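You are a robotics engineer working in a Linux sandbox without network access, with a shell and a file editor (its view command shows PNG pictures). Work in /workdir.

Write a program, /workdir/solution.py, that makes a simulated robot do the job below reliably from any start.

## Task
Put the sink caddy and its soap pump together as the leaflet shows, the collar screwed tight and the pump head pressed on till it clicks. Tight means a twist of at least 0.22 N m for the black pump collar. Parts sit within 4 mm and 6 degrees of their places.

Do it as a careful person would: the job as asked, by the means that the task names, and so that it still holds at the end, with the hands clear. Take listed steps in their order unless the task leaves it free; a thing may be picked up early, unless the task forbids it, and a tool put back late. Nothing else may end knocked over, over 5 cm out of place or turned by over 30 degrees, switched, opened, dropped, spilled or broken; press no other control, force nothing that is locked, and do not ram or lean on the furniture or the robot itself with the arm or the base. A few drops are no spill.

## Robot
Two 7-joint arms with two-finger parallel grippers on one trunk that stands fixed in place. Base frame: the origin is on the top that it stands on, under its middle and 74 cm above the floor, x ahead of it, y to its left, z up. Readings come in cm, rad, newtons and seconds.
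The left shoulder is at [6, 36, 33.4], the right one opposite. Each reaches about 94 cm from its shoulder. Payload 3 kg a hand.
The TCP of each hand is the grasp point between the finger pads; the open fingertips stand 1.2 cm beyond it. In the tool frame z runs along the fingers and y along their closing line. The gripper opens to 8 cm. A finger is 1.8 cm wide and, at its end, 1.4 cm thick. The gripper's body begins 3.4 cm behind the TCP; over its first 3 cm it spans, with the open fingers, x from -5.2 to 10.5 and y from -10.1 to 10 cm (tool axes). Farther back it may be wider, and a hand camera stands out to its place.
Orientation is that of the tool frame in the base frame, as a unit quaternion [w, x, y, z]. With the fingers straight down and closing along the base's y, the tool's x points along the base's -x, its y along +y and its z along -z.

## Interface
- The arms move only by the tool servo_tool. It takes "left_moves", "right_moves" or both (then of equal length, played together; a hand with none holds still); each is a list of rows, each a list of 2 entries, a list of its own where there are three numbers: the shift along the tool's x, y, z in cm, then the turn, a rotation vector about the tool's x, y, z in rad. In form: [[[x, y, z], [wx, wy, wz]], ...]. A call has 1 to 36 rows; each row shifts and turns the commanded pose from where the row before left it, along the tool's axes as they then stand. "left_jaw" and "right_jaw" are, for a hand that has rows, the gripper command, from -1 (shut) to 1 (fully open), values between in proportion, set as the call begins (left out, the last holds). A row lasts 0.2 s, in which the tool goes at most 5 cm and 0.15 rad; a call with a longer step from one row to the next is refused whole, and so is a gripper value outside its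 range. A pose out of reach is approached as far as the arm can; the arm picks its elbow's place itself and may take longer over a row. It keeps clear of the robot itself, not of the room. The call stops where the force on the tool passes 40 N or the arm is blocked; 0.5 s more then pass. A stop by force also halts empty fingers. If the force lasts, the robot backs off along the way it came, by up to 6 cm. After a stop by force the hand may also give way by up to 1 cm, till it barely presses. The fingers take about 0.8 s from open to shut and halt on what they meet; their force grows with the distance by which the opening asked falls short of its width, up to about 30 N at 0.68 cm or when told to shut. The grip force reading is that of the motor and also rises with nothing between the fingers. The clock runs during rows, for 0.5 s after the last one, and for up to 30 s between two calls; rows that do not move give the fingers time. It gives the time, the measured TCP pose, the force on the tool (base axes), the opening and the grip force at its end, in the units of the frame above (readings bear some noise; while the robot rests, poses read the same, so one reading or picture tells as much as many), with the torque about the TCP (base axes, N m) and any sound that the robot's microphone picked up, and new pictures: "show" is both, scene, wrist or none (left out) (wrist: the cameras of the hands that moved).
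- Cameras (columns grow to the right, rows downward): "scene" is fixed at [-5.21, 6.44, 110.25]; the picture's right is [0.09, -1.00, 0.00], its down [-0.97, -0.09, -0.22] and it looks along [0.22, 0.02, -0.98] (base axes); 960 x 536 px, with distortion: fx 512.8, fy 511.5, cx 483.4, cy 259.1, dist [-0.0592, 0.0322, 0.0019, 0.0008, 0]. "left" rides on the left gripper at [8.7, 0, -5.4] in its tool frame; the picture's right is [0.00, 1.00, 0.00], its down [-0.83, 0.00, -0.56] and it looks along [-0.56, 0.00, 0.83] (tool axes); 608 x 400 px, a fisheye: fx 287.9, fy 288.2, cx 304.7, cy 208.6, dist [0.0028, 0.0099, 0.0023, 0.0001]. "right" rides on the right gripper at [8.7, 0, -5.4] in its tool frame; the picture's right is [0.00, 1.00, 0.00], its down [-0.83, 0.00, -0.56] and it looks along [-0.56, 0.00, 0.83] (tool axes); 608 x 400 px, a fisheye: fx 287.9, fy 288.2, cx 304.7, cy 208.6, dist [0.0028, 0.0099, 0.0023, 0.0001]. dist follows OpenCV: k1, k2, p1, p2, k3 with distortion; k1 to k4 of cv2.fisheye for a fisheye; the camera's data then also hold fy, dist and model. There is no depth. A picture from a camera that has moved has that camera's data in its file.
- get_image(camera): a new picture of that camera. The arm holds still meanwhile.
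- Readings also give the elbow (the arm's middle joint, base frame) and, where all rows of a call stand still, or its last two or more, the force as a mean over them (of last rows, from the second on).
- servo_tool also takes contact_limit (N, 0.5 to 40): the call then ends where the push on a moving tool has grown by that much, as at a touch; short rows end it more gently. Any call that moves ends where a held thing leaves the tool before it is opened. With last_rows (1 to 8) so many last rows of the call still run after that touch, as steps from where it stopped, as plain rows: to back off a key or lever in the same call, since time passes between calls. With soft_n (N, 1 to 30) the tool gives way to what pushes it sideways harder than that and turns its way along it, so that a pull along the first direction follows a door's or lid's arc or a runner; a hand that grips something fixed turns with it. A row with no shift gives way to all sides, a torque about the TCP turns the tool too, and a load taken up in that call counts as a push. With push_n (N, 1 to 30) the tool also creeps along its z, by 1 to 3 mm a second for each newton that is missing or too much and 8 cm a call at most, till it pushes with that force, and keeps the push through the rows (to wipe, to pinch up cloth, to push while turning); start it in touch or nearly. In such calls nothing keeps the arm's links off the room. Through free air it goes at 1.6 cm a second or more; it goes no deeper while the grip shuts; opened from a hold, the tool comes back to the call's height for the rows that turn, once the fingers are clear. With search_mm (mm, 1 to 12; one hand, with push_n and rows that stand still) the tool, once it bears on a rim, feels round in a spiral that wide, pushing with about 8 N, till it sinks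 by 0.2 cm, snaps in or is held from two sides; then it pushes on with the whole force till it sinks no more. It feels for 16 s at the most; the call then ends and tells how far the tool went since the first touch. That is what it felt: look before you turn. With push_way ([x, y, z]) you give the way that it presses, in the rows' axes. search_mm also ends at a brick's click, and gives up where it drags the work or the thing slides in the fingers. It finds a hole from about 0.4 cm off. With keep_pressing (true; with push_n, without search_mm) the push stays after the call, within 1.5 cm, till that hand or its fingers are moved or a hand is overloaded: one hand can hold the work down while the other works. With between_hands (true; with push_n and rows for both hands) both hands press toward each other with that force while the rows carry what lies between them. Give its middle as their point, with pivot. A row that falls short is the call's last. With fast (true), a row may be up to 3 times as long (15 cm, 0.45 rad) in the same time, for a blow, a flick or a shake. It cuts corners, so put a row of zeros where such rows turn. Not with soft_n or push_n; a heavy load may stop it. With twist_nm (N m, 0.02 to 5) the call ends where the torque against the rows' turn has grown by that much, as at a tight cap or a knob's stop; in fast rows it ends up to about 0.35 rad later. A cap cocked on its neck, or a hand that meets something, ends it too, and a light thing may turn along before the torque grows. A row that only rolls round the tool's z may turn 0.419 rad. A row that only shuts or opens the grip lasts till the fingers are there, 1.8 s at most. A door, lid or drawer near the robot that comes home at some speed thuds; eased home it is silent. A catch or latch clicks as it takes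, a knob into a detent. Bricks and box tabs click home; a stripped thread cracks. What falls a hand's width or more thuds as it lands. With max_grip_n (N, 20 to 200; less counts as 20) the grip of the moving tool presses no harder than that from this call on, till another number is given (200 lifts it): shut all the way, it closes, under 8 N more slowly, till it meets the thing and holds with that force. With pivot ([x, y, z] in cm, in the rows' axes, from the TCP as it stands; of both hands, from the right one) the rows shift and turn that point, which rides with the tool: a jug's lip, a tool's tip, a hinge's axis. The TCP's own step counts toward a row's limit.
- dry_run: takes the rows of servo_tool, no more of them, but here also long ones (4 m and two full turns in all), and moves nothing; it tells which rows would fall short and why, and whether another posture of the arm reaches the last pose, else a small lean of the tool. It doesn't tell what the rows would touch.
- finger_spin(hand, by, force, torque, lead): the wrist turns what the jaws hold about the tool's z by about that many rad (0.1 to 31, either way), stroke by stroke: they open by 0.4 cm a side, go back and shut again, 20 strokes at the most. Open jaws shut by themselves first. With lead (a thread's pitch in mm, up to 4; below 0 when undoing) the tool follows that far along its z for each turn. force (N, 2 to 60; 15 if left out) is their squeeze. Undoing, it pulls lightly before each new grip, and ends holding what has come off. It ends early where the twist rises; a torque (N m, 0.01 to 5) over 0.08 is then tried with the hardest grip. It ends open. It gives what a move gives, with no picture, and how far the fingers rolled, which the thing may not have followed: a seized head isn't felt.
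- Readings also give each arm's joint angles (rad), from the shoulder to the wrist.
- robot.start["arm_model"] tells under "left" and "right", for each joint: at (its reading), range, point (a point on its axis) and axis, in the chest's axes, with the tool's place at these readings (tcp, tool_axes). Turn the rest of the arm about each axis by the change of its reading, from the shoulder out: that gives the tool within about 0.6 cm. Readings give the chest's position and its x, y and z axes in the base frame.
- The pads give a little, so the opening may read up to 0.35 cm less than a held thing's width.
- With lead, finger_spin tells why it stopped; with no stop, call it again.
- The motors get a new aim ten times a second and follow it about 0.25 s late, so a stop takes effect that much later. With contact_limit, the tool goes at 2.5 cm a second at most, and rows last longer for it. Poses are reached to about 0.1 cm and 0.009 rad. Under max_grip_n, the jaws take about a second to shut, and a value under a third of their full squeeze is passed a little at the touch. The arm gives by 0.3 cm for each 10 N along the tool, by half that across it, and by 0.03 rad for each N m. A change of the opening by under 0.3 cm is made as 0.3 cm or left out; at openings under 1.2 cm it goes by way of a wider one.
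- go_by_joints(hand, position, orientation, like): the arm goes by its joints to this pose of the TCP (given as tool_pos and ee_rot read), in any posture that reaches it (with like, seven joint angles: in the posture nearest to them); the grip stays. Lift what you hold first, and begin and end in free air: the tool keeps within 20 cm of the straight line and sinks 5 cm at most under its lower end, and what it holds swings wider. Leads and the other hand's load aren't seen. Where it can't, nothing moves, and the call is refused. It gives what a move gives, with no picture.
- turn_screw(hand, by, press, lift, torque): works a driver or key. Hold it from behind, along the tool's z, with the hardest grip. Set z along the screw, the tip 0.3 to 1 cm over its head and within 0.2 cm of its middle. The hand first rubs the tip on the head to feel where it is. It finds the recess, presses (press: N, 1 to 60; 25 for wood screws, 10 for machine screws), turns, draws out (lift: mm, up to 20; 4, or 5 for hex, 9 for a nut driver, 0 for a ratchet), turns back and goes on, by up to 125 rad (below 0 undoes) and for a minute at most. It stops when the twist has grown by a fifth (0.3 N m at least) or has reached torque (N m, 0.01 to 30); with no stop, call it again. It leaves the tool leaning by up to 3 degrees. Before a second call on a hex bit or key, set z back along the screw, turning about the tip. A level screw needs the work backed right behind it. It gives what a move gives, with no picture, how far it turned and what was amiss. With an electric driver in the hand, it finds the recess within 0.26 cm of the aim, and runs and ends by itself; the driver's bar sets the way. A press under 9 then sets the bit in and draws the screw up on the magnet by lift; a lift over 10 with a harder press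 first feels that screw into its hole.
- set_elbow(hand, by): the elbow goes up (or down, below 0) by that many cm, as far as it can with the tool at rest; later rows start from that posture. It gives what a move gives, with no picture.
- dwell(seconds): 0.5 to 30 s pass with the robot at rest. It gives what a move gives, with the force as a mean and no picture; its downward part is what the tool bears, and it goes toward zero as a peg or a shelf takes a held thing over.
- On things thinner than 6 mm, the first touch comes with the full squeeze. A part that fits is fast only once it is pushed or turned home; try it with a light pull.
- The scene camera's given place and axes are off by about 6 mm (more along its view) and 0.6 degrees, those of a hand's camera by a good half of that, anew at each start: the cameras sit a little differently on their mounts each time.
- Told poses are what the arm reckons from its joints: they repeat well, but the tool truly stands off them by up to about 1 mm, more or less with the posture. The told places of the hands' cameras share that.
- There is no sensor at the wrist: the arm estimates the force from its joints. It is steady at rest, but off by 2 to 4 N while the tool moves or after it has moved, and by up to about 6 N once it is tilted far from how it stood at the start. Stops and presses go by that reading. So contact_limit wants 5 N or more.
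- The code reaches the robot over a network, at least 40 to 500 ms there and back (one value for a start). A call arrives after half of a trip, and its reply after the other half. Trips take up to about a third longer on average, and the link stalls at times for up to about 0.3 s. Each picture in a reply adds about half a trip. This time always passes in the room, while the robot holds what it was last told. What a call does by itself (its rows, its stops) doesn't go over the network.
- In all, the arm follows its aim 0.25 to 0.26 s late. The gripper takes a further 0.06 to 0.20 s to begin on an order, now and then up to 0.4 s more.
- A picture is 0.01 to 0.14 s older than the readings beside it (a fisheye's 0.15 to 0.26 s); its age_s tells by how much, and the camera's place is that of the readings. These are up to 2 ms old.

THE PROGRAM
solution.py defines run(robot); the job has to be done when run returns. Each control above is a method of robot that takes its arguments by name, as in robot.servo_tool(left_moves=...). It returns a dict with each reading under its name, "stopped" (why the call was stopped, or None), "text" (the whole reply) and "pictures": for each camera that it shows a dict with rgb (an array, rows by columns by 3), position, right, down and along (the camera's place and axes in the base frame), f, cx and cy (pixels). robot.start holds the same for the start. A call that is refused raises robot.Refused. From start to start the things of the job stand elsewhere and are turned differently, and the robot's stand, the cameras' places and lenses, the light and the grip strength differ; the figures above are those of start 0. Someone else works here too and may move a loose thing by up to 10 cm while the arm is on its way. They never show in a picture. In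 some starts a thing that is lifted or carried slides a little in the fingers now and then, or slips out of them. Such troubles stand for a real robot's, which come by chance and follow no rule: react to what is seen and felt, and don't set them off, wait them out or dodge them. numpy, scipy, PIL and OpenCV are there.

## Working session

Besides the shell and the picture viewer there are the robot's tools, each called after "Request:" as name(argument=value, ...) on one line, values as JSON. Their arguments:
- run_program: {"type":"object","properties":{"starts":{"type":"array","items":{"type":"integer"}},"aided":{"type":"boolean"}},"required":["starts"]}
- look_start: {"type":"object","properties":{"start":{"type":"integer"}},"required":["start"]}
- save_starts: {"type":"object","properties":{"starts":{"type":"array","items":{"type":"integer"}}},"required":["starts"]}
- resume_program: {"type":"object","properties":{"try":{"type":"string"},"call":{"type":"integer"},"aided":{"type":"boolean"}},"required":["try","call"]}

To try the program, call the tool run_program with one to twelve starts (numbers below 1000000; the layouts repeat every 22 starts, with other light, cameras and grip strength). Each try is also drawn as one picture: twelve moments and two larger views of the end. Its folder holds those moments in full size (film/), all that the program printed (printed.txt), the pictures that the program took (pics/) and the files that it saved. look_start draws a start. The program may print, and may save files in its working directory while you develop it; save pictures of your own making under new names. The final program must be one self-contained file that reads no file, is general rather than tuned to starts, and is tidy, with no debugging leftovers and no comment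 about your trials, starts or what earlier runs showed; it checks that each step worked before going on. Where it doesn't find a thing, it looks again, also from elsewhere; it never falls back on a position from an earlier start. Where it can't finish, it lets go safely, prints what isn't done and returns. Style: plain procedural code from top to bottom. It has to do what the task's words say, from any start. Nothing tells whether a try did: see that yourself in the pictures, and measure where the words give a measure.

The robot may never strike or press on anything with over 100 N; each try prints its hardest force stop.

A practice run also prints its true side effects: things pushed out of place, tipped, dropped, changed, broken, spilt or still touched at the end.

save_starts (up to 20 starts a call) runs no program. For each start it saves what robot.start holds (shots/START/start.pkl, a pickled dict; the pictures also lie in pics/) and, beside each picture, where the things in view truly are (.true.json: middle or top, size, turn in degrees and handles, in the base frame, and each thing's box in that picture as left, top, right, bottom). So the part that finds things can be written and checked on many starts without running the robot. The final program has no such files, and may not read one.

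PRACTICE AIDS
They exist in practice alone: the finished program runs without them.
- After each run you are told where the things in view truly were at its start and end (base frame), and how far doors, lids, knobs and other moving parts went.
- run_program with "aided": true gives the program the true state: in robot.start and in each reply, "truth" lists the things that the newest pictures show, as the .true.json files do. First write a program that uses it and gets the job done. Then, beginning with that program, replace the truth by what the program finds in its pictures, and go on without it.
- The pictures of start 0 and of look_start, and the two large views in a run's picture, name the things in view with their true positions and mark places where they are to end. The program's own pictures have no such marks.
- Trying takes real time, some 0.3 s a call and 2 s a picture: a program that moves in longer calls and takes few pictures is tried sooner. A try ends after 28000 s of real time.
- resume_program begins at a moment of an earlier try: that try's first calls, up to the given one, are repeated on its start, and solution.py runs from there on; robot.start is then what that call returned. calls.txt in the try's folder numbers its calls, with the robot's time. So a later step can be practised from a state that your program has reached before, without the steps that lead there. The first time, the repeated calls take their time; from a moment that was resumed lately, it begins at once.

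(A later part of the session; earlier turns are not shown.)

```bash
cd /workdir; cat src/90_steps* dev/main.py dev/harness.py dev/build.py dev/lg.sh; cat modes.json resume.txt
```

```text
# ---------------------------------------------------------------- the steps

def come_down(tools, gap, skip):
    """Bring a hand, open by gap, down to one of these poses; the hand is returned."""
    chains = np.stack([shift(Z * 6) @ tools, tools], axis=1)
    costs = np.where(hand_room(tools, gap, obstacles(skip)) > 0.1, 0.0, np.inf)
    ways = {hand: best_chain(hand, chains, costs, obstacles()) for hand in HANDS}
    hand = min(HANDS, key=lambda hand: ways[hand].cost + 0.05 * np.linalg.norm((tool_now(hand) - tools[0])[:3, 3]))
    if not np.isfinite(ways[hand].cost):
        raise Trouble(f'no hand gets at the {skip[0]}')
    make_way(hand, ways[hand].joints)
    travel(hand, ways[hand].chain[0], ways[hand].joints[0])
    set_jaws(hand, gap)
    glide(hand, [ways[hand].chain[1]], 0.6, contact_limit=9)
    return hand


def push_back(thing, distance):
    """Push the grid or the stone toward the posts with the outside of an open finger."""
    base = world.things['base'].pose
    points = moved(inverse(base) @ thing.pose, thing.shape.cloud)
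    middle = moved(inverse(base), middle_of(thing))
    face, tip = middle[0] - np.ptp(thing.shape.cloud[:, 0]) / 2, 2.7 if thing.kind == 'grid' else 3.9
    start = min(points[:, 0].min(), face) - 0.5
    hand = come_down(np.array([base @ shift(start - 5.34, middle[1], tip + 1.2) @ fingers_down(yaw * DEG) for yaw in (90, 270)]), 8, [thing.name])
    before = world.aims[hand]
    stop = servo(hand, [shift(base[:3, 0] * (face + distance - start)) @ before], 0.1, contact_limit=6)
    note('pushed', thing.name, distance, stop, force_now(hand))  # DEV
    thing.pose = shift(base[:3, 0] * distance) @ thing.pose
    servo(hand, [before], 0.5)
    glide(hand, [shift(Z * 6) @ before])


def tighten_collar():
    """Screw the collar down till the twist rises; one that binds before it is down is undone a little first."""
    collar = world.things['collar']
    for attempt in range(4):
        place = place_of('collar')
        lowest = place[2, 3] + 2.65
        spot = [*collar.pose[:2, 3] * 0.5 + place[:2, 3] * 0.5, max(collar.pose[2, 3] + 2.3, lowest)]
        hand = come_down(np.array([shift(spot) @ fingers_down(yaw * DEG) for yaw in range(0, 360, 30)]), 5.5, ['collar'])
        park(OTHER[hand])
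        tight = False
        for by in [-3.0] * (attempt > 0 and collar.pose[2, 3] > place[2, 3] + 0.35) + [6.3] * 6:
            take_in(world.robot.finger_spin(hand=hand, by=by, force=20, torque=0.3, lead=3.0 * np.sign(by)))
            world.aims[hand] = tool_now(hand)
            note('spin', tool_now(hand)[:3, 3], gap_now(hand), dev_text())  # DEV
            tight = by > 0 and 'rose to the torque' in world.reply['text']
            if tight:
                break
            if tool_now(hand)[2, 3] < lowest:
                servo(hand, [shift(Z * (lowest - tool_now(hand)[2, 3])) @ tool_now(hand)])
        set_jaws(hand, 6)
        glide(hand, [shift(Z * BACK_OFF) @ tool_now(hand)])
        offset, angle = fit_at_place('collar', (0, 0.45, 0.9))
        if tight and abs(offset[2]) < 0.3 and angle < 6 * DEG:
            return
        if np.linalg.norm(offset) > 2:
            break
    raise Trouble('the collar does not go tight')


def finish_head():
    """Press the head till it has clicked, and turn its spout to the front."""
    head = world.things['head']
    for _ in range(5):
        offset, _ = misfit(head)
        twist = turn_of(place_of('head') @ inverse(head.pose))[2]
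        spot = moved(place_of('head'), Z * offset[2])
        if 'snap' not in world.heard and offset[2] > 0.15:
            hand = come_down(np.array([shift(spot + Z * 4.1) @ fingers_down(yaw * DEG) for yaw in range(0, 360, 45)]), 0, ['head'])
            servo(hand, [shift(-Z * 2.2) @ world.aims[hand]], 0.1, contact_limit=28)
            note('pressed', world.reply['stopped'], force_now(hand), world.heard)  # DEV
        elif abs(twist) > 3.5 * DEG:
            yaw = turn_of(head.pose)[2]
            hand = come_down(np.array([shift(spot + Z * 1.8) @ fingers_down(yaw + side) for side in (0, np.pi)]), 4.2, ['head'])
            set_jaws(hand, 0)
            servo(hand, [turn_about(spot, Z * twist) @ world.aims[hand]], still=2)
            set_jaws(hand, 4.2)
        else:
            return
        glide(hand, [shift(Z * BACK_OFF) @ tool_now(hand)])
        if np.linalg.norm(fit_at_place('head', (0, 0.8))[0]) > 1.3:
            break
    raise Trouble('the head does not sit right')


def went_through(thing, gate):
    """Feed the rail's tip into a post's hole; False if it pushes the post instead."""
    seat, post = seat_of('rail'), world.things[gate.targets[0]]
    free = slide(thing, seat, gate.depth - 0.9)
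    views, before, fits = [take_view(OTHER[thing.hand])], post.pose, []
    for push in (0, 0.45, 0.9):
        post.pose = turn_about(before[:3, 3] + Z, np.cross(Z, seat.way) * push / 10.6) @ before
        adjust([post], views, [loosen([post], 'pose', moved(post.pose, Z * D['oz']), [0.1, 0.1, 0.02, 0.02, 0.02, 0.002])], (3, 2, 1.5))
        fits.append((edge_support(post, views)[0], (moved(post.pose, Z * D['oz']) - moved(before, Z * D['oz'])) @ seat.way))
    dev_fit('through', [post], views, None, np.array(fits).ravel())  # DEV
    post.pose = before
    return free and max(fits, key=lambda entry: entry[0])[1] < 0.6


def set_in(thing):
    """Take the held thing to its seat and let it go there."""
    hand, name = thing.hand, thing.name
    postures = bring(thing, seat_of)
    for gate in gates_of(name):
        for attempt in range(3):
            line_up(thing, seat_of, gate, postures)
            seat = seat_of(name)
            earlies = np.arange(0, seat.early + 0.01, 0.1)
            tools = [shift(-seat.way * early) @ onto(thing, seat.pose) for early in earlies]
            early = earlies[np.argmax(np.minimum(hand_room(tools, min(8, thing.width + 1), around(hand)), 0.08))]
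            world.heard = ''
            if went_through(thing, gate) if name == 'rail' else slide(thing, seat, 0.8 if name == 'head' else early):
                break
        else:
            servo(hand, [shift(-seat.way * (seat.depth + 2)) @ onto(thing, seat.pose)], 0.5)
            raise Trouble(f'the {name} does not go in')
    if name == 'rail':
        slide(thing, seat, 0)
    if name == 'head':
        servo(hand, [shift(-Z * 0.55) @ onto(thing, seat.pose)], 0.08, contact_limit=22)
        note('pressed', world.reply['stopped'], force_now(hand), world.heard, pose_of(thing)[:3, 3] - seat.pose[:3, 3])  # DEV
        servo(hand, [onto(thing, seat.pose) if 'snap' in world.heard else tool_now(hand)], 0.2)
    let_go(thing)


def spare_seats(thing):
    """Seats on a free patch of the table, for each way in which the thing can rest."""
    spots = world.origin + square(36, 2)
    spots = spots[on_table(spots)]
    room = np.minimum(obstacles([thing.name]).query(spots + Z * 0.5)[0], np.hypot(spots[:, 0] + 1, spots[:, 1]) - 8)
    spot = spots[np.argmax(np.minimum(room, thing.shape.radius + 7) - 0.15 * np.linalg.norm(spots - world.origin + X * 14, axis=1))]
    return [make_seat(shift(Z * 0.1) @ settle(thing, shift(spot) @ turn(Z * yaw * DEG) @ lying @ shift(-thing.shape.weight)), 0, early=0.4)
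            for lying, _ in ways_to_rest(thing) for yaw in (0, 90, 180, 270)]


def set_aside(thing):
    """Set the thing down on the table, so that it can be taken from there to its seat."""
    for seat in spare_seats(thing):
        later = variant(thing, hand=None, pose=seat.pose)
        if thing.hand:
            chains, costs = place_options(thing, grip_of(thing), seat, make_scene([thing.name]))
            plan = np.isfinite(best_chain(thing.hand, chains, costs, around(thing.hand)).cost)
        else:
            plan = plan_move(thing, seat, hands_for(middle_of(thing)), 2)
        if plan and plan_move(later, seat_of(thing.name), setting_hands(thing.name), 1):
            note('aside', thing.name, seat.pose[:3, 3], seat.pose[:3, 2])  # DEV
            if not thing.hand:
                pick(thing, plan)
            bring(thing, lambda _: seat)
            servo(thing.hand, [onto(thing, seat.pose)], 0.3, contact_limit=7)
            thing.belief = 0.0
            return let_go(thing)
    raise Trouble(f'there is no way to grip the {thing.name}')


def install(name):
    """Fetch the thing and put it in its place, trying again after every trouble."""
    for attempt in range(10):
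        thing = world.things[name]
        try:
            if thing.hand is None:
                thing = find(name) if thing.belief < 0.25 else thing
                plan = plan_move(thing, seat_of(name), setting_hands(name))
                note('plan', name, plan and (plan.hand, round(plan.cost, 1), plan.grip.pose[:3, 3], plan.grip.pose[:3, 2], plan.pick.joints[0]))  # DEV
                if plan is None:
                    set_aside(thing)
                    continue
                pick(thing, plan)
            elif thing.awkward:
                set_aside(thing)
                continue
            set_in(thing)
        except Trouble as trouble:
            print(f'{name}: {trouble}'[:90])
            note('TROUBLE', name, trouble)  # DEV
            recover()
        thing = world.things[name]
        if thing.hand is None and np.linalg.norm((middle_of(thing) - moved(place_of(name), thing.shape.middle))[:2]) < 3 and in_place(name):
            return
    raise Trouble(f'the {name} does not get into its place')


def build():
    for name in PUMP + CADDY:
        if name not in world.built:
            dev_mark(name)  # DEV
            install(name)
            if name == 'collar':
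                tighten_collar()
            if name == 'head':
                finish_head()
            if name in PUMP[1:-1]:
                world.things[name].pose = matched(world.things[name], place_of(name))
            if name == 'barrel':  # DEV
                in_bore('barrel')  # DEV
            world.built.append(name)


def clear_hands():
    """Set down whatever is still held, and take both hands away from the work."""
    for hand in sorted(HANDS, key=lambda hand: tool_now(hand)[2, 3]):
        for _ in range(3):
            try:
                for thing in held_by(hand):
                    servo(hand, [shift(-Z * tool_now(hand)[2, 3]) @ world.aims[hand]], 0.4, contact_limit=7)
                    let_go(thing)
                park(hand)
            except Trouble:
                recover()


def run(robot):
    wake(robot)
    try:
        take_stock()
        build()
        print('The caddy and its pump are put together.')
    except Trouble as trouble:
        print(f"Giving up, as {trouble}. Not done: {', '.join(name for name in PUMP + CADDY if name not in world.built)}.")
    clear_hands()
_run,_take_stock,_wake,_install=run,take_stock,wake,install
try: MODE=json.load(open('/workdir/modes.json')).get(os.getcwd().split('start')[-1].split('_')[0],'')
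except Exception: MODE=''
def wake(robot):
    DEV.resumed=dev_resume(robot)
    if not DEV.resumed:
        _wake(robot);DEV.truth=truth_list(robot.start.get('truth') or [])
def take_stock():
    if not DEV.resumed: _take_stock()
class Abort(Exception): pass
_note=note
DEV.ntrouble=0
def note(*a):
    _note(*a)
    if a[0]=='TROUBLE':
        DEV.ntrouble+=1
        if DEV.ntrouble>=int(json.load(open('/workdir/modes.json')).get('max',99)): raise Abort('too many troubles')
if MODE in('pump','caddy'):
    import inspect
    _names=PUMP if MODE=='pump' else CADDY
    def build(_b=build):
        global PUMP,CADDY
        class Only(tuple):
            def __add__(s,o): return _names
        PUMP=Only(PUMP);_b()
def keepout(robot,hand):
    _wake(robot);rng=np.random.default_rng(len(hand));out=[];side=1 if hand=='left' else -1
    for h in HANDS[::-1]: park(h)
    world.origin=np.array([60.,0,0]);world.things['leaflet']=make_thing('leaflet',shift(200,0,0));world.floor=12.5;tree=obstacles()
    t0=time.time();k=0
    while time.time()-t0<1300 and k<70:
        own=k%6!=5;axis=world.arms[hand if own else OTHER[hand]].point[0]*[1,1,0]
        b=side*(rng.uniform(-70,75) if own else rng.uniform(0,80))*DEG;rad=np.array([np.cos(b),np.sin(b),0])
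        yaw=rng.uniform(0,2*np.pi);pitch=rng.choice([0,0,15,-15,30,-30,45,-45])*DEG
        T=shift(axis+rad*rng.uniform(21,25)+Z*rng.uniform(14.5,19))@fingers_down(yaw,pitch)
        if hand_room([T],4,tree)[0]<0.3: continue
        q,c=postures(hand,np.array([[shift(-rad*6)@T if own else shift(-rad*2)@T,T]]),tree)
        if not np.isfinite(c[0]): continue
        try: travel(hand,T,q[0,1])
        except Trouble as e: note('no',e);continue
        k+=1;set_jaws(hand,rng.choice([3,8]));rec=dict(T=T,q0=joints_now(hand),gap=gap_now(hand),dry=[],own=own,other=joints_now(OTHER[hand]))
        for z in (1.5,5,9,14):
            A=shift(Z*(z-T[2,3]))@T;B=shift(-rad*16)@A
            r=robot.dry_run(**{hand+'_moves':[row_between(T,A)]+[row_between(blend(A,B,j/8),blend(A,B,(j+1)/8)) for j in range(8)]});rec['dry'].append((A,B,r['text']))
        servo(hand,[shift(-rad*14)@T],1.0);rec.update(q=joints_now(hand),tool=tool_now(hand),text=world.reply['text']);world.aims[hand]=tool_now(hand)
        servo(hand,[T],2.0);out.append(rec);pickle.dump(dict(out=out,arms=world.arms),open('keep.pkl','wb'))
def run(robot):
    try:
        if MODE in HANDS: keepout(Spy(robot),MODE)
        else: _run(Spy(robot))
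    except Exception: _note(traceback.format_exc());print(traceback.format_exc()[-300:])
    note('END cpu %.0f'%time.process_time());print('t %.0f cpu %.0f calls %d'%(world.reply['t'],time.process_time(),DEV.calls))
import pickle, time, glob, os, json, traceback
np.set_printoptions(precision=2, suppress=True, linewidth=220)
DEV = Record(n=0, calls=0, t0=time.time(), truth={}, fits=0)
NAMES={'square soap bottle':'bottle','white pump barrel':'barrel','steel valve ball':'ball','pump spring':'spring','pump plunger':'plunger','square rail post':'post','steel cloth rail':'rail','slatted drip grid':'grid','scouring stone':'stone','orange brush cup':'cup','wooden palm brush':'brush','black pump collar':'collar','steel pump head':'head','caddy leaflet':'leaflet','blue pump board':'pump board','blue caddy board':'caddy board','green caddy base':'base'}
def note(*a):
    a=[round(float(x),2) if isinstance(x,(float,np.floating)) else x for x in a]
    print('[%d t%.0f r%.0f]'%(DEV.calls,world.reply['t'],time.time()-DEV.t0),*a,file=open('log.txt','a'))
def dev_text():
    import re
    t=world.reply['text'];return ' | '.join(l for l in t.split('\n') if not re.match(r'(left_|right_|chest|t:|truth)',l))[:500]
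class Spy:
    def __init__(s,robot): s.r=robot;s.Refused=robot.Refused;s.start=robot.start
    def __getattr__(s,k):
        f=getattr(s.r,k)
        def call(**kw):
            try: r=f(**kw)
            except s.Refused as e:
                note('REFUSED',k,str(e)[:100],kw.get('hand'),joints_now(kw.get('hand','left')),np.array(kw.get('like',[0])));raise
            DEV.calls+=1
            if r.get('truth'):
                new=truth_list(r['truth'])
                for n,t in new.items():
                    old=DEV.truth.get(n)
                    if old and n[:4]!='post' and n!=getattr(DEV,'step',0) and np.abs(np.subtract(old['centre'],t['centre'])).max()>0.45: note('MOVED',n,old['centre'],t['centre'],t['tilt'])
                DEV.truth.update(new)
            if r.get('stopped') and 'contact_limit' not in kw: note('STOP',k,r['stopped'][:150])
            if 'leant' in r.get('text',''): note('LEANT',[l for l in r['text'].split('\n') if 'leant' in l])
            for key in r:
                if 'heard' in key and r[key]: note('SOUND',k,r[key])
            return r
        return call
def truth_list(truth):
    out={}
    for t in truth:
        n=NAMES.get(t['name'])
        if n=='post': n='post 2' if 'post 1' in out else 'post 1'
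        if n: out[n]=t
    return out
def tr(*names):
    return ' '.join('%s=%s y%s t%s'%(n,DEV.truth[n]['centre'],DEV.truth[n]['yaw'],DEV.truth[n]['tilt']) for n in names if n in DEV.truth)
def truth_things(truth):
    out={}
    for n,t in truth.items():
        th=make_thing(n,np.eye(4))
        R=turn(Z*(t['yaw']+90)*DEG)
        if t['tilt']>60 and n!='ball': R=turn(Z*(t['yaw']+90)*DEG)@turn(-Y*np.pi/2)
        th.pose=shift(t['centre'])@R@shift(-th.shape.middle)
        out[n]=th
    return out
def slim(view):
    v=Record(**vars(view));v.image=np.clip(v.image,0,255).astype(np.uint8);v.slopes=v.colours=v.wide=None;return v
def things_state():
    return {n:{k:v for k,v in vars(t).items() if k not in('shape','rough')} for n,t in world.things.items()}
def dev_view(view):
    view.id=DEV.calls
    pickle.dump(dict(view=slim(view),things=things_state(),mounts=world.mounts,truth=dict(DEV.truth)),open('w%04d.pkl'%DEV.calls,'wb'))
def dev_fit(tag,things,views,point=None,*extra,size=4.5):
    ims=[]
    for view in views[-3:]:
        c=moved(parent_pose(things[0],view)@things[0].pose,things[0].shape.middle) if point is None else point
        r=things[0].shape.radius+1 if point is None else size
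        uv=project(view,c);h=int(np.clip(r/np.linalg.norm(camera_pose(view)[:3,3]-c)*290,24,199))
        x,y=np.clip(uv-h,0,[608-2*h,400-2*h]).astype(int);im=view.image[y:y+2*h,x:x+2*h].astype(np.float32);sc=400/(2*h)
        im=cv2.resize((np.clip(im/np.percentile(im,99.5),0,1)**0.8*255).astype(np.uint8),(400,400),interpolation=cv2.INTER_CUBIC)
        for t in things:
            s=outline(t,view,with_neighbours(things))
            if len(s[0]):
                for u,v in (project(view,moved(parent_pose(t,view)@t.pose,s[0]))-[x,y]+0.5)*sc-0.5: cv2.circle(im,(int(u*4),int(v*4)),4,(255,0,255) if t is things[0] else (0,255,255),-1,cv2.LINE_AA,2)
        ims.append(im[::-1,::-1])
    im=np.ascontiguousarray(np.hstack(ims));cv2.putText(im,'%d %s %s'%(DEV.calls,tag,things[0].name),(4,16),0,0.55,(255,255,0),2)
    cv2.imwrite('f%04d_%s.jpg'%(DEV.calls,tag),im[...,::-1])
    note(tag,*['%s %s s%.2f'%(t.name,moved(pose_of(t),t.shape.middle),edge_support(t,views,things)[0])+(' lean%s'%(pose_of(t)[:2,2]/DEG)) for t in things],*extra,'TRUE',tr(*[t.name for t in things]))
def dev_mark(tag):
    DEV.step=tag
    w={k:v for k,v in vars(world).items() if k not in('robot','things','reply')}
    pickle.dump(dict(w=w,things=things_state(),reply={k:v for k,v in world.reply.items() if k!='pictures'},calls=DEV.calls,truth=DEV.truth,tag=tag),open('ck_%04d.pkl'%DEV.calls,'wb'))
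    note('=== MARK',tag)
def dev_restore(file):
    c=pickle.load(open(file,'rb'));vars(world).update(c['w']);world.reply=c['reply'];DEV.calls=c['calls'];DEV.truth=c['truth']
    world.things={}
    for n,d in c['things'].items():
        world.things[n]=make_thing(n,d['pose']);vars(world.things[n]).update(d)
    return c['tag']
def dev_resume(robot):
    """True if this is a resumed try (state comes from /workdir/resume.txt)."""
    if 'arm_model' in robot.start and robot.start.get('t',0)==0: return None
    tag=dev_restore(open('/workdir/resume.txt').read().strip());world.robot=robot
    note('resumed',tag,robot.start.get('t'),world.reply['t'])
    return tag
def truth_world():
    T=truth_things(DEV.truth)
    if 'pump board' not in T: T['pump board']=make_thing('pump board',T['barrel'].pose@shift(-8.5,7.2,-0.8))
    if 'caddy board' not in T: T['caddy board']=make_thing('caddy board',T['post 1'].pose@turn(-Z*np.pi/2)@shift(-9.5,-6.2,-1.0))
    if 'base' not in T:
        m=(T['pump board'].pose[:3,3]+T['caddy board'].pose[:3,3])/2-[2.8,0,0]
        T['base']=make_thing('base',shift(29 if m[0]<31.5 else 34,round((m[1]-0.8)/5)*5+0.8,0))
    world.things=T;b=T['base'].pose[:3,3];world.origin=b*[1,1,0]
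def one_thread():
    import ctypes
    cv2.setNumThreads(1)
        lib=ctypes.CDLL(l)
        for n in ('openblas_set_num_threads','scipy_openblas_set_num_threads64_','scipy_openblas_set_num_threads','openblas_set_num_threads64_'):
            if hasattr(lib,n): getattr(lib,n)(1)
try: one_thread()
except Exception: pass
import glob,sys,re
fs=sorted(glob.glob('/workdir/src/[0-9]*.py'))
s=''.join(open(f).read().rstrip('\n')+'\n\n\n' for f in fs)
if sys.argv[1:]==['--final']:
    s=''.join(l for l in s.splitlines(True) if not l.rstrip().endswith('# DEV'))
else:
    for e in (sys.argv[1:] or ['/workdir/dev/harness.py','/workdir/dev/main.py']): s+='\n\n'+open(e).read()
open('/workdir/solution.py','w').write(s.rstrip('\n')+'\n')
#!/bin/bash
# lg.sh DIR [pattern] : compact log
grep -a -E "${2:-.}" /workdir/runs/$1/log.txt | sed -E 's/array|np.float64//g; s/ +/ /g; s/\[ /[/g; s/ \]/]/g; s/ r[0-9]+\]/]/; s/, /,/g' | cut -c1-${3:-230}
{"max":6,"44":"left","45":"right","46":"caddy","55":"caddy","52":"caddy","65":"caddy","47":"pump","60":"pump"}
/workdir/runs/012_start7/ck_0157.pkl
```

```bash
cd /workdir; dev/lg.sh 018_start46 | grep -v -E "^\[[0-9]+ t[0-9]+\] +(try|perch|watch|hole)" | tail -45; echo; dev/lg.sh 018_start55 | grep -v -E "^\[[0-9]+ t[0-9]+\] +(try|perch|watch|hole)" | sed -n '/MARK/,$p' | head -30
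```

```text
[61 t144] in hand post 1 ((0.88),([-0.05,0.05,-0.03]),0) ((0.79),([-0.02,0.05,-0.03]),0)
[64 t150] STOP go_by_joints stopped (right hand): the held thing left the tool; the commanded pose is now the measured one
[64 t150] SOUND go_by_joints thud
[64 t151] TROUBLE post 1 the right arm was stopped (stopped (right hand): the held thing left the tool; the commanded pose is now the measured one)
[76 t177] search post 1 0.5 [53.18 5.57 0.68] 89.99 TRUE post 1=[46.3,-12.0,7.5] y0.0 t0
[82 t194] search post 1 0.49 [53.14 5.49 0.66] 90.04 TRUE post 1=[46.3,-12.0,7.5] y0.0 t0
[82 t194] plan post 1 None
[82 t194] TROUBLE post 1 there is no way to grip the post 1
[84 t200] plan post 1 None
[84 t200] TROUBLE post 1 there is no way to grip the post 1
[86 t205] plan post 1 None
[86 t205] TROUBLE post 1 there is no way to grip the post 1
[88 t211] plan post 1 None
[88 t211] TROUBLE post 1 there is no way to grip the post 1
[90 t216] plan post 1 None
[90 t216] TROUBLE post 1 there is no way to grip the post 1
[90 t216] Traceback (most recent call last):
 File "solution.py",line 2165,in install
 set_aside(thing)
 ~~~~~~~~~^^^^^^^
 File "solution.py",line 2152,in set_aside
 raise Trouble(f'there is no way to grip the {thing.name}')
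<run_path>.Trouble: there is no way to grip the post 1
During handling of the above exception,another exception occurred:
Traceback (most recent call last):
 File "solution.py",line 2381,in run
 else: _run(Spy(robot))
 ~~~~^^^^^^^^^^^^
 File "solution.py",line 2215,in run
 build()
 ~~~~~^^
 File "solution.py",line 2356,in build
 PUMP=Only(PUMP);_b()
 ~~^^
 File "solution.py",line 2186,in build
 install(name)
 ~~~~~~~^^^^^^
 File "solution.py",line 2174,in install
 note('TROUBLE',name,trouble) # DEV
 ~~~~^^^^^^^^^^^^^^^^^^^^^^^^^^
 File "solution.py",line 2348,in note
 if DEV.ntrouble>=int(json.load(open('/workdir/modes.json')).get('max',99)): raise Abort('too many troubles')
 ^^^^^^^^^^^^^^^^^^^^^^^^^^^^^^^^
<run_path>.Abort: too many troubles
[90 t216] END cpu 95

[39 t60] === MARK post 1
[39 t60] plan post 1 ('right',(1.3),([-0.,0.,12.]),([0.,0.,-1.]),([0.55,-0.14,-0. ,2.62,0. ,0.67,-1.03]))
[42 t93] confirm post 1 [42.2 -13.82 7.46] s0.83 lean[-0.15 0.41] 0.83 0.93 TRUE post 1=[42.1,-7.5,7.5] y1.0 t0
[44 t96] confirm post 1 [42.19 -13.88 7.48] s0.90 lean[-0.19 1.12] 0.88 0.93 TRUE post 1=[42.1,-7.5,7.5] y1.0 t0
[46 t100] gripped post 1 1.36 1.4 [-0.3 0.7 -0.5]
[48 t102] in hand post 1 ((0.93),([-0.09,0.03,-0.01]),0) ((0.53),([0.52,0.07,-0.08]),6)
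[50 t104] STOP go_by_joints stopped (right hand): the held thing left the tool; the commanded pose is now the measured one
[50 t104] SOUND go_by_joints thud,thud
[50 t106] TROUBLE post 1 the right arm was stopped (stopped (right hand): the held thing left the tool; the commanded pose is now the measured one)
[63 t132] search post 1 0.78 [39.88 3.73 0.65] 89.97 TRUE post 1=[42.1,-7.5,7.5] y1.0 t0
[68 t145] search post 1 0.76 [40. 3.63 0.77] 89.99 TRUE post 1=[42.1,-7.5,7.5] y1.0 t0
[68 t145] plan post 1 None
[68 t145] TROUBLE post 1 there is no way to grip the post 1
[70 t151] plan post 1 None
[70 t151] TROUBLE post 1 there is no way to grip the post 1
[72 t160] plan post 1 None
[72 t160] TROUBLE post 1 there is no way to grip the post 1
[74 t166] plan post 1 None
[74 t166] TROUBLE post 1 there is no way to grip the post 1
[76 t175] plan post 1 None
[76 t175] TROUBLE post 1 there is no way to grip the post 1
[76 t175] Traceback (most recent call last):
 File "solution.py",line 2165,in install
 set_aside(thing)
 ~~~~~~~~~^^^^^^^
 File "solution.py",line 2152,in set_aside
 raise Trouble(f'there is no way to grip the {thing.name}')
<run_path>.Trouble: there is no way to grip the post 1
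During handling of the above exception,another exception occurred:
Traceback (most recent call last):
```

```bash
cd /workdir; cat dev/bench.py dev/wv.py; ls runs/018_start46 | head -100 | tr '\n' ' '; sed -n 1,5p runs/018_start46/calls.txt
```

```text
# replay helpers for runs made with dev/harness.py
import re
exec(open('/workdir/dev/sv.py').read())
def open_run(d):
    d='/workdir/runs/'+d;ck=sorted(glob.glob(d+'/ck_*.pkl'))
    c=pickle.load(open(ck[0],'rb'));vars(world).update(c['w']);world.reply=dict(c['reply']);world.things={}
    R=Record(d=d,log=open(d+'/log.txt',errors='ignore').read().split('\n'),ids=sorted(int(f[-8:-4]) for f in glob.glob(d+'/w*.pkl')),cache={})
    return R
def events(R,pat):
    out=[]
    for l in R.log:
        m=re.match(r'\[(\d+) t\d+ r\d+\] (.*)',l)
        if m and re.match(pat,m[2]): out.append((int(m[1]),m[2]))
    return out
def raw(R,i): return pickle.load(open('%s/w%04d.pkl'%(R.d,i),'rb'))
def getview(R,i):
    if i not in R.cache:
        w=world.whites;world.whites={k:[] for k in w};R.cache[i]=revive(raw(R,i)['view']);world.whites=w
        if len(R.cache)>25: R.cache.pop(next(iter(R.cache)))
    R.cache[i].nudge=np.eye(4);return R.cache[i]
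def state(R,i):
    c=raw(R,i);world.things={};world.mounts=c['mounts'];R.truth=c['truth']
    for n,dd in c['things'].items():
        world.things[n]=make_thing(n,dd['pose']);vars(world.things[n]).update(dd)
    world.reply=dict(world.reply)
    for h in HANDS:
        T=c['view'].tools[h];world.reply[h+'_tool_pos']=T[:3,3];world.reply[h+'_ee_rot']=np.roll(Rotation.from_matrix(T[:3,:3]).as_quat(),1);world.reply[h+'_finger_gap']=8
    return world.things
def true_mid(R,n): return np.array(R.truth[n]['centre'])
def crop(things,view,c,r=4.5,px=400):
    uv=project(view,c);h=int(np.clip(r/np.linalg.norm(camera_pose(view)[:3,3]-c)*290,20,199))
    x,y=np.clip(uv-h,0,[608-2*h,400-2*h]).astype(int);im=view.image[y:y+2*h,x:x+2*h].astype(np.float32);sc=px/(2*h)
    im=cv2.resize((np.clip(im/np.percentile(im,99.5),0,1)**0.8*255).astype(np.uint8),(px,px),interpolation=cv2.INTER_CUBIC)
    for t in things:
        s=outline(t,view,with_neighbours(things))
        if len(s[0]):
            for u,v in (project(view,moved(parent_pose(t,view)@t.pose,s[0]))-[x,y]+0.5)*sc-0.5: cv2.circle(im,(int(u*4),int(v*4)),4,(255,0,255) if t is things[0] else (0,255,255),-1,cv2.LINE_AA,2)
    return np.ascontiguousarray(im[::-1,::-1,::-1])
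def tile(ims,cols,f='/tmp/a.png'):
    H,W=ims[0].shape[:2];out=np.zeros((H*((len(ims)+cols-1)//cols),W*cols,3),np.uint8)
    for k,i in enumerate(ims): out[k//cols*H:k//cols*H+H,k%cols*W:k%cols*W+W]=i
    cv2.imwrite(f,out)
import sys,pickle,glob,numpy as np,cv2
from types import SimpleNamespace
# wv.py dir cols scale files(ids)   wrist views / fit pictures of a run -> /tmp/a.png
d=sys.argv[1];cols=int(sys.argv[2]);sc=float(sys.argv[3]);ims=[]
for a in sys.argv[4:]:
    if a[0]=='f':
        for f in sorted(glob.glob(f'{d}/f{int(a[1:]):04d}*.jpg')): ims.append(cv2.resize(cv2.imread(f),None,fx=sc,fy=sc,interpolation=cv2.INTER_AREA))
        continue
    im=pickle.load(open(f'{d}/w{int(a):04d}.pkl','rb'))['view'].image[::-1,::-1].astype(np.float32)
    im=cv2.resize((np.clip(im/np.percentile(im,99.5),0,1)**0.8*255).astype(np.uint8),None,fx=sc,fy=sc,interpolation=cv2.INTER_CUBIC)[...,::-1].copy()
    cv2.putText(im,a,(4,16),0,0.6,(0,255,255),2);ims.append(im)
H=max(i.shape[0] for i in ims);W=max(i.shape[1] for i in ims)
out=np.zeros((H*((len(ims)+cols-1)//cols),W*cols,3),np.uint8)
for k,i in enumerate(ims): out[k//cols*H:k//cols*H+i.shape[0],k%cols*W:k%cols*W+i.shape[1]]=i
cv2.imwrite('/tmp/a.png',out)
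calls.txt ck_0052.pkl f0055_confirm.jpg f0057_confirm.jpg film film.png log.txt pics printed.txt solution.py w0003.pkl w0005.pkl w0007.pkl w0009.pkl w0011.pkl w0014.pkl w0017.pkl w0019.pkl w0021.pkl w0024.pkl w0026.pkl w0028.pkl w0030.pkl w0032.pkl w0034.pkl w0036.pkl w0038.pkl w0041.pkl w0043.pkl w0047.pkl w0050.pkl w0052.pkl w0055.pkl w0057.pkl w0061.pkl w0071.pkl w0073.pkl w0076.pkl w0079.pkl w0082.pkl 1 2.7 s go_by_joints
2 4.4 s go_by_joints
3 4.8 s get_image
4 9.8 s go_by_joints
5 10.2 s get_image
```

```bash
cd /workdir; dev/lg.sh 018_start46 | grep -v -E "^\[[0-9]+ t[0-9]+\] +(try|perch|watch|hole)" | sed -n '/MARK/,$p' | head -8; sed -n 56,68p runs/018_start46/calls.txt; sed -n 44,52p runs/018_start55/calls.txt; ls runs/018_start46/film; python dev/wv.py runs/018_start46 2 1 57 61
```

```text
[52 t130] === MARK post 1
[52 t130] plan post 1 ('right',(0.7),([-0.,0.,12.]),([0.,0.,-1.]),([0.41,-0.1 ,0. ,2.57,-0. ,0.68,-1.15]))
[55 t135] confirm post 1 [46.14 -18.42 7.48] s0.85 lean[0.31 0.84] 0.83 0.84 TRUE post 1=[46.3,-12.0,7.5] y0.0 t0
[57 t138] confirm post 1 [46.15 -18.52 7.49] s0.89 lean[0.32 2.1] 0.86 0.84 TRUE post 1=[46.3,-12.0,7.5] y0.0 t0
[59 t142] gripped post 1 1.38 1.4 [-1.5 0.1 -0.1]
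[61 t144] in hand post 1 ((0.88),([-0.05,0.05,-0.03]),0) ((0.79),([-0.02,0.05,-0.03]),0)
[64 t150] STOP go_by_joints stopped (right hand): the held thing left the tool; the commanded pose is now the measured one
[64 t150] SOUND go_by_joints thud
56 138.2 s servo_tool
57 138.5 s get_image
58 141.0 s servo_tool
59 142.4 s servo_tool
60 144.2 s servo_tool
61 144.6 s get_image
62 147.3 s go_by_joints
63 149.5 s go_by_joints
64 151.2 s go_by_joints
65 152.2 s servo_tool
66 153.2 s servo_tool
67 154.7 s servo_tool
68 157.5 s servo_tool
44 96.4 s get_image
45 98.7 s servo_tool
46 100.0 s servo_tool
47 101.6 s servo_tool
48 101.8 s get_image
49 104.0 s go_by_joints
50 105.5 s go_by_joints
51 106.4 s servo_tool
52 107.3 s servo_tool
00_0s.png
01_10s.png
02_29s.png
03_41s.png
04_54s.png
05_68s.png
06_115s.png
07_131s.png
08_147s.png
09_167s.png
10_199s.png
11_216s.png
```

View /tmp/a.png

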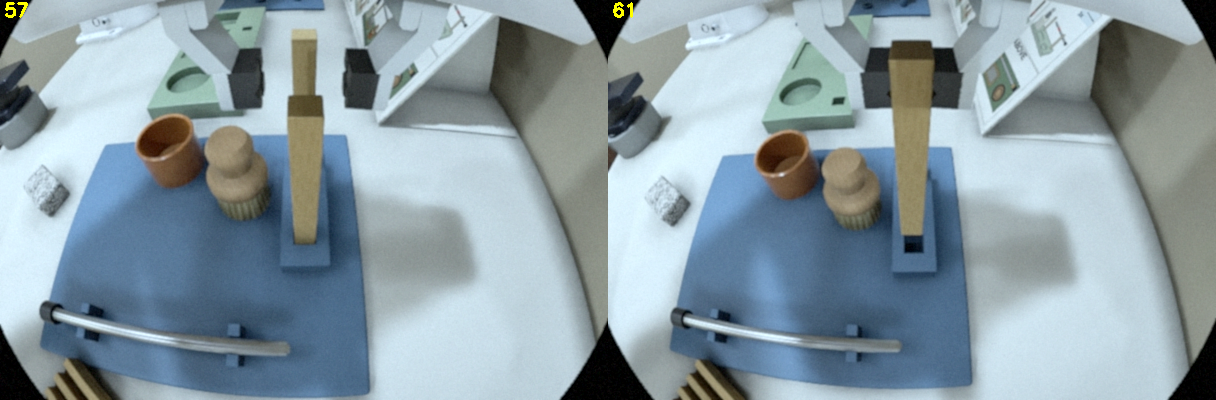

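```bash
cd /workdir; python - <<'E'
import cv2,numpy as np
a=[cv2.imread(f) for f in ('runs/018_start46/film/08_147s.png','runs/018_start46/film/09_167s.png')]
print(a[0].shape)
cv2.imwrite('/tmp/a.png',np.hstack([cv2.resize(x,None,fx=0.7,fy=0.7,interpolation=cv2.INTER_AREA) for x in a]))
E
grep -a -l "left the tool" runs/*/log.txt; for d in $(grep -a -l "left the tool" runs/*/log.txt); do echo $d; grep -a -B4 "STOP.*left the tool" $d | cut -c1-170 | grep -a -E "gripped|STOP|MARK"; done; grep -a -c "gripped" runs/01[6-8]*/log.txt
```

```text
(400, 640, 3)
runs/013_start7/log.txt
runs/018_start46/log.txt
runs/018_start55/log.txt
runs/013_start7/log.txt
[67 t132 r224] gripped post 2 None 1.36 1.4 [0.3 0.6 2.1]
[68 t132 r226] STOP servo_tool stopped in row 5 (right hand): the held thing left the tool; the commanded pose is now the measured one
runs/018_start46/log.txt
[59 t142 r321] gripped post 1 1.38 1.4 [-1.5  0.1 -0.1]
[64 t150 r340] STOP go_by_joints stopped (right hand): the held thing left the tool; the commanded pose is now the measured one
runs/018_start55/log.txt
[46 t100 r274] gripped post 1 1.36 1.4 [-0.3  0.7 -0.5]
[50 t104 r286] STOP go_by_joints stopped (right hand): the held thing left the tool; the commanded pose is now the measured one
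runs/016_start29/log.txt:0
runs/016_start33/log.txt:5
runs/016_start34/log.txt:5
runs/017_start22/log.txt:6
runs/017_start23/log.txt:7
runs/017_start27/log.txt:3
runs/017_start30/log.txt:0
runs/018_start44/log.txt:0
runs/018_start45/log.txt:0
runs/018_start46/log.txt:1
runs/018_start47/log.txt:3
runs/018_start52/log.txt:3
runs/018_start55/log.txt:1
runs/018_start60/log.txt:8
runs/018_start65/log.txt:5
```

View /tmp/a.png

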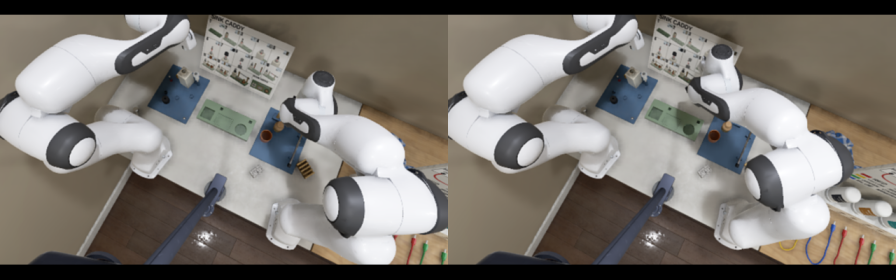

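```bash
cd /workdir; dev/lg.sh 018_start52 . 250 | grep -v -E "^\[[0-9]+ t[0-9]+\] +(try|perch|watch|hole)" | sed -n '/MARK/,$p' | head -75
```

```text
[39 t58] === MARK post 1
[39 t58] plan post 1 ('right',(0.7),([-0.,0.,12.]),([0.,0.,-1.]),([0.41,-0.1 ,-0. ,2.57,0. ,0.68,-1.14]))
[42 t91] confirm post 1 [46.28 -18.5 7.51] s0.82 lean[0.01 0.62] 0.81 0.89 TRUE post 1=[46.3,-12.0,7.5] y0.0 t0
[44 t94] confirm post 1 [46.26 -18.58 7.51] s0.90 lean[0.07 1.55] 0.88 0.89 TRUE post 1=[46.3,-12.0,7.5] y0.0 t0
[46 t98] gripped post 1 1.38 1.4 [-0.1 0.9 1.7]
[48 t100] in hand post 1 ((0.93),([-0.15,-0.01,-0.04]),-1) ((0.49),([0.44,-0.03,-0.08]),6)
[51 t104] in hand post 1 ((0.9),([-0.08,-0.01,-0.06]),-1) ((0.75),([-0.43,-0.01,-0.16]),-4)
[51 t104] base [33.92 10.75 1.17] -0.14 0.69 0.8 2246.5 base=[34.0,10.8,1.2] y-90.0 t0
[56 t112] in hand post 1 ((0.77),([-0.35,-0.01,-0.01]),-2) ((0.68),([-0.37,-0.01,0.02]),-2) ((0.5),([-0.2 ,-0.01,0.57]),-4)
[56 t112] both post 1 [37.74 15.22 9.95] s0.75 lean[-0.08 0.04] base [33.91 10.72 1.16] s0.78 lean[-0.11 -0.12] TRUE post 1=[46.3,-12.0,7.5] y0.0 t0 base=[34.0,10.8,1.2] y-90.0 t0
[56 t112] miss post 1 [0.09 0.01 -0.6]
[58 t118] slid post 1 None short 0.06 [0.6 0.7 3.1] [0.02 0.03 0.06]
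[63 t124] base [33.8 10.75 1.16] -0.08 0.64 0.78 3369.89 base=[34.0,10.8,1.2] y-90.0 t0
[63 t124] after post 1 [37.7 15.24 6.91] s0.74 lean[0.37 -0.08] [0.7 0.63] [-0.02 0.01 0.06] 0.02 TRUE post 1=[46.3,-12.0,7.5] y0.0 t0
[63 t124] === MARK post 2
[63 t124] plan post 2 ('right',(0.4),([-0.,0.,12.]),([0.,0.,-1.]),([0.54,-0.02,-0. ,2.48,0. ,0.69,-1.04]))
[66 t129] confirm post 2 [46.26 -12.08 7.48] s0.87 lean[0.08 0.5] 0.85 0.85 TRUE post 2=[37.8,15.3,6.9] y90.0 t0
[68 t132] confirm post 2 [46.26 -12.17 7.48] s0.93 lean[0.09 1.75] 0.9 0.85 TRUE post 2=[37.8,15.3,6.9] y90.0 t0
[70 t136] gripped post 2 1.38 1.4 [-0.3 1.5 3.1]
[72 t138] in hand post 2 ((0.92),([-0.18,-0. ,-0.05]),-1) ((0.82),([-0.15,-0. ,-0.08]),-1)
[75 t142] in hand post 2 ((0.89),([-0.12,-0. ,-0.08]),-1) ((0.79),([-0.1,-0. ,-0.1]),-1)
[75 t142] base [33.9 10.79 1.16] -0.14 0.53 0.82 1924.07 base=[34.0,10.8,1.2] y-90.0 t0
[82 t154] in hand post 2 ((0.86),([-0.28,-0. ,-0.05]),-2) ((0.77),([-0.28,-0. ,-0.04]),-2) ((0.64),([-0.3 ,0. ,0.64]),-3)
[82 t154] both post 2 [37.73 -0.81 9.86] s0.76 lean[0.48 0.13] base [33.91 10.84 1.16] s0.77 lean[-0.11 -0.12] TRUE post 2=[37.8,15.3,6.9] y90.0 t0 base=[34.0,10.8,1.2] y-90.0 t0
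[82 t154] miss post 2 [0.14 0.14 -0.54]
[85 t156] in hand post 2 ((0.87),([-0.23,-0. ,-0.06]),-2) ((0.79),([-0.23,-0. ,-0.06]),-2) ((0.79),([-0.24,-0. ,-0.04]),-2) ((0.49),([-0.11,-0. ,0.48]),-4)
[85 t156] both post 2 [37.78 -0.69 9.36] s0.82 lean[-0.15 0.12] base [33.91 10.83 1.16] s0.78 lean[-0.11 -0.12] TRUE post 2=[37.8,15.3,6.9] y90.0 t0 base=[34.0,10.8,1.2] y-90.0 t0
[85 t156] miss post 2 [0.02 0. -0.04]
[87 t162] slid post 2 stopped in row 17 (right hand): the force on the tool changed by as much as was asked; the commanded pose now lies on the row's line,as far along as the tool got short 0.08 [-1.2 -0.2 1.8] [0.05 0.07 0.08]
[92 t168] base [33.87 10.83 1.16] -0.06 0.75 0.82 4167.02 base=[34.0,10.8,1.2] y-90.0 t0
[92 t168] after post 2 [37.78 -0.72 6.87] s0.86 lean[0.15 -0.09] [0.86 0.78] [0.01 -0.01 0.05] 0.0 TRUE post 2=[37.8,15.3,6.9] y90.0 t0
[92 t168] === MARK rail
[92 t168] plan rail ('right',(5.6),([0.68,0. ,18.7]),([-0.97,0. ,0.26]),([0.5 ,-0.14,0.02,2.94,-0.14,0.71,0.68]))
[96 t188] confirm rail [35.28 -26.26 2.75] s0.74 lean[-57.29 0.27] 0.7 0.61 TRUE rail=[35.3,-26.3,2.7] y-90.0 t90
[98 t190] confirm rail [35.29 -26.26 2.76] s0.72 lean[-57.3 0.26] 0.66 0.61 TRUE rail=[35.3,-26.3,2.7] y-90.0 t90
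[100 t194] gripped rail 1.69 1.75 [0.7 0.1 1.7]
[102 t196] in hand rail ((0.67),([-0.07,-0.04,0.47]),3) ((0.59),([-0.07,-0.04,0.5]),3)
[105 t201] in hand rail ((0.68),([-0.06,-0.08,0.48]),3) ((0.61),([-0.05,-0.09,0.52]),4) ((0.5),([-0.11,-0.15,1.98]),13)
[105 t201] base [33.85 10.8 1.16] -0.13 0.76 0.77 55.22 base=[34.0,10.8,1.2] y-90.0 t0
[114 t216] in hand rail ((0.59),([-0.04,0.05,0.12]),1) ((0.43),([-0.08,-0.12,0.64]),4)
[114 t216] both rail [37.71 -12.56 12.26] s0.62 lean[-0.01 -57.22] post 2 [37.71 -0.71 6.87] s0.75 lean[0.14 -0.1] TRUE rail=[37.8,-12.6,12.2] y2.0 t93 post 2=[37.8,15.3,6.9] y90.0 t0
[114 t216] miss rail [0.01 0.59 -0.78]
[117 t218] in hand rail ((0.51),([-0. ,-0.05,0.1]),1) ((0.35),([-0.07,-0.12,0.63]),4)
[117 t218] both rail [37.74 -11.93 12.06] s0.59 lean[-0.79 -57.29] post 2 [37.69 -0.7 6.87] s0.79 lean[0.2 -0.25] TRUE rail=[37.7,-11.9,11.9] y0.0 t90 post 2=[37.8,15.3,6.9] y90.0 t0
[117 t218] miss rail [-0.18 -0.05 -0.14]
[120 t220] in hand rail ((0.5),([-0. ,-0.05,0.12]),1) ((0.35),([-0.07,-0.12,0.62]),4)
[120 t220] both rail [37.65 -11.95 11.96] s0.60 lean[-0.27 -57.3] post 2 [37.67 -0.7 6.87] s0.81 lean[0.16 -0.34] TRUE rail=[37.6,-12.0,11.8] y0.0 t90 post 2=[37.8,15.3,6.9] y90.0 t0
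[120 t220] miss rail [-0.02 -0.04 0.05]
[122 t224] slid rail None short 0.02 [0.3 -3.1 -0.9] [-0.02 -0.02 0.01]
[123 t224] through post 2 [37.67 -0.24 6.86] s0.76 lean[0.52 4.33] [0.76 0.06 0.8 0.47 0.76 0.87] TRUE post 2=[37.8,15.3,6.9] y90.0 t0
[124 t224] MOVED ball [33.3,26.4,0.7] [33.0,28.1,0.7] 21
[124 t224] MOVED collar [26.1,36.0,2.2] [26.0,36.6,2.2] 0
[124 t224] MOVED base [34.0,10.8,1.2] [34.1,13.5,1.2] 0
[124 t227] glide missed right stopped in row 7 (right hand): the force on the tool changed by as much as was asked; the commanded pose now lies on the row's line,as far along as the tool got [-10.93 -0.06 -3.02] [0. -0.01 -0.01] [0.53 0.07 0.04 2.56 
[124 t227] TROUBLE rail the right hand did not arrive (stopped in row 7 (right hand): the force on the tool changed by as much as was asked; the commanded pose now lies on the row's line,as far along as the tool got)
[127 t229] in hand rail ((0.64),([-0.02,-0.18,0.44]),3) ((0.43),([-0.08,0.01,2.02]),13)
[130 t232] in hand rail ((0.67),([-0.06,-0.14,0.85]),6) ((0.61),([-0.05,-0.17,0.87]),6) ((0.47),([-0.04,-0.09,2.33]),15) ((0.59),([-0.06,-0.13,0.89]),6)
[130 t232] base [33.81 10.93 1.16] -0.21 0.37 0.36 58.85 base=[34.1,13.5,1.2] y-87.0 t0
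[139 t251] in hand rail ((0.56),([-0.04,-0.05,0.4]),2) ((0.44),([-0.07,-0.23,0.97]),6) ((0.48),([0. ,-0.08,0.5]),3)
[139 t251] both rail [37.56 -12.44 12.33] s0.62 lean[-0.69 -57.22] post 2 [37.61 -0.54 6.87] s0.34 lean[0.27 -0.38] TRUE rail=[37.6,-12.5,12.3] y2.0 t93 post 2=[37.7,18.1,6.9] y93.0 t0
[139 t251] miss rail [-0.06 0.62 -0.83]
[142 t253] in hand rail ((0.53),([0.04,-0.09,0.16]),1) ((0.39),([-0.03,-0.12,0.47]),3) ((0.39),([-0.02,-0.1 ,0.52]),3)
[142 t253] both rail [37.61 -11.88 12.15] s0.57 lean[-0.67 -57.28] post 2 [37.61 -0.51 6.88] s0.56 lean[0.32 -0.46] TRUE rail=[37.5,-11.9,12.0] y0.0 t90 post 2=[37.7,18.1,6.9] y93.0 t0
[142 t253] miss rail [-0.09 0.07 -0.35]
[145 t255] in hand rail ((0.55),([0.03,-0.09,0.24]),1) ((0.48),([0.05,-0.11,0.22]),1) ((0.35),([-0.07,-0.13,0.94]),6)
[145 t255] both rail [37.54 -11.76 12.08] s0.60 lean[-0.2 -57.29] post 2 [37.62 -0.49 6.88] s0.58 lean[0.38 -0.54] TRUE rail=[37.5,-11.8,11.8] y-1.0 t89 post 2=[37.7,18.1,6.9] y93.0 t0
[145 t255] miss rail [0.07 -0.04 -0.15]
[148 t257] in hand rail ((0.56),([0.04,-0.08,0.21]),1) ((0.49),([0.06,-0.1 ,0.18]),1) ((0.36),([-0.07,-0.13,0.93]),6)
[148 t257] both rail [37.54 -11.77 12.1] s0.61 lean[-0.2 -57.29] post 2 [37.62 -0.47 6.88] s0.58 lean[0.41 -0.6] TRUE rail=[37.5,-11.8,11.8] y-1.0 t89 post 2=[37.7,18.1,6.9] y93.0 t0
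[148 t257] miss rail [0.08 -0.01 -0.2]
[151 t262] slid rail None short -0.06 [-1.4 1.7 0.9] [-0.08 0.06 -0.01]
[152 t262] through post 2 [37.76 -0. 6.86] s0.64 lean[1.31 3.87] [0.62 0.02 0.62 0.43 0.64 0.86] TRUE post 2=[37.7,18.1,6.9] y93.0 t0
[160 t279] in hand rail ((0.59),([0.02,0.06,0.15]),1) ((0.58),([-0.04,-0.04,0.5]),3) ((0.58),([-0.06,-0.04,0.51]),3)
[160 t279] both rail [37.49 -12.31 12.11] s0.60 lean[0.35 -57.29] post 2 [37.6 -0.46 6.87] s0.24 lean[0.25 -0.42] TRUE rail=[37.5,-12.3,11.6] y-1.0 t88 post 2=[37.7,18.1,6.9] y93.0 t0
[160 t279] miss rail [0.18 0.55 -0.27]
```

```bash
cd /workdir; python dev/wv.py runs/018_start52 1 1 f114 f120 f123
```

```text
(no output)
```

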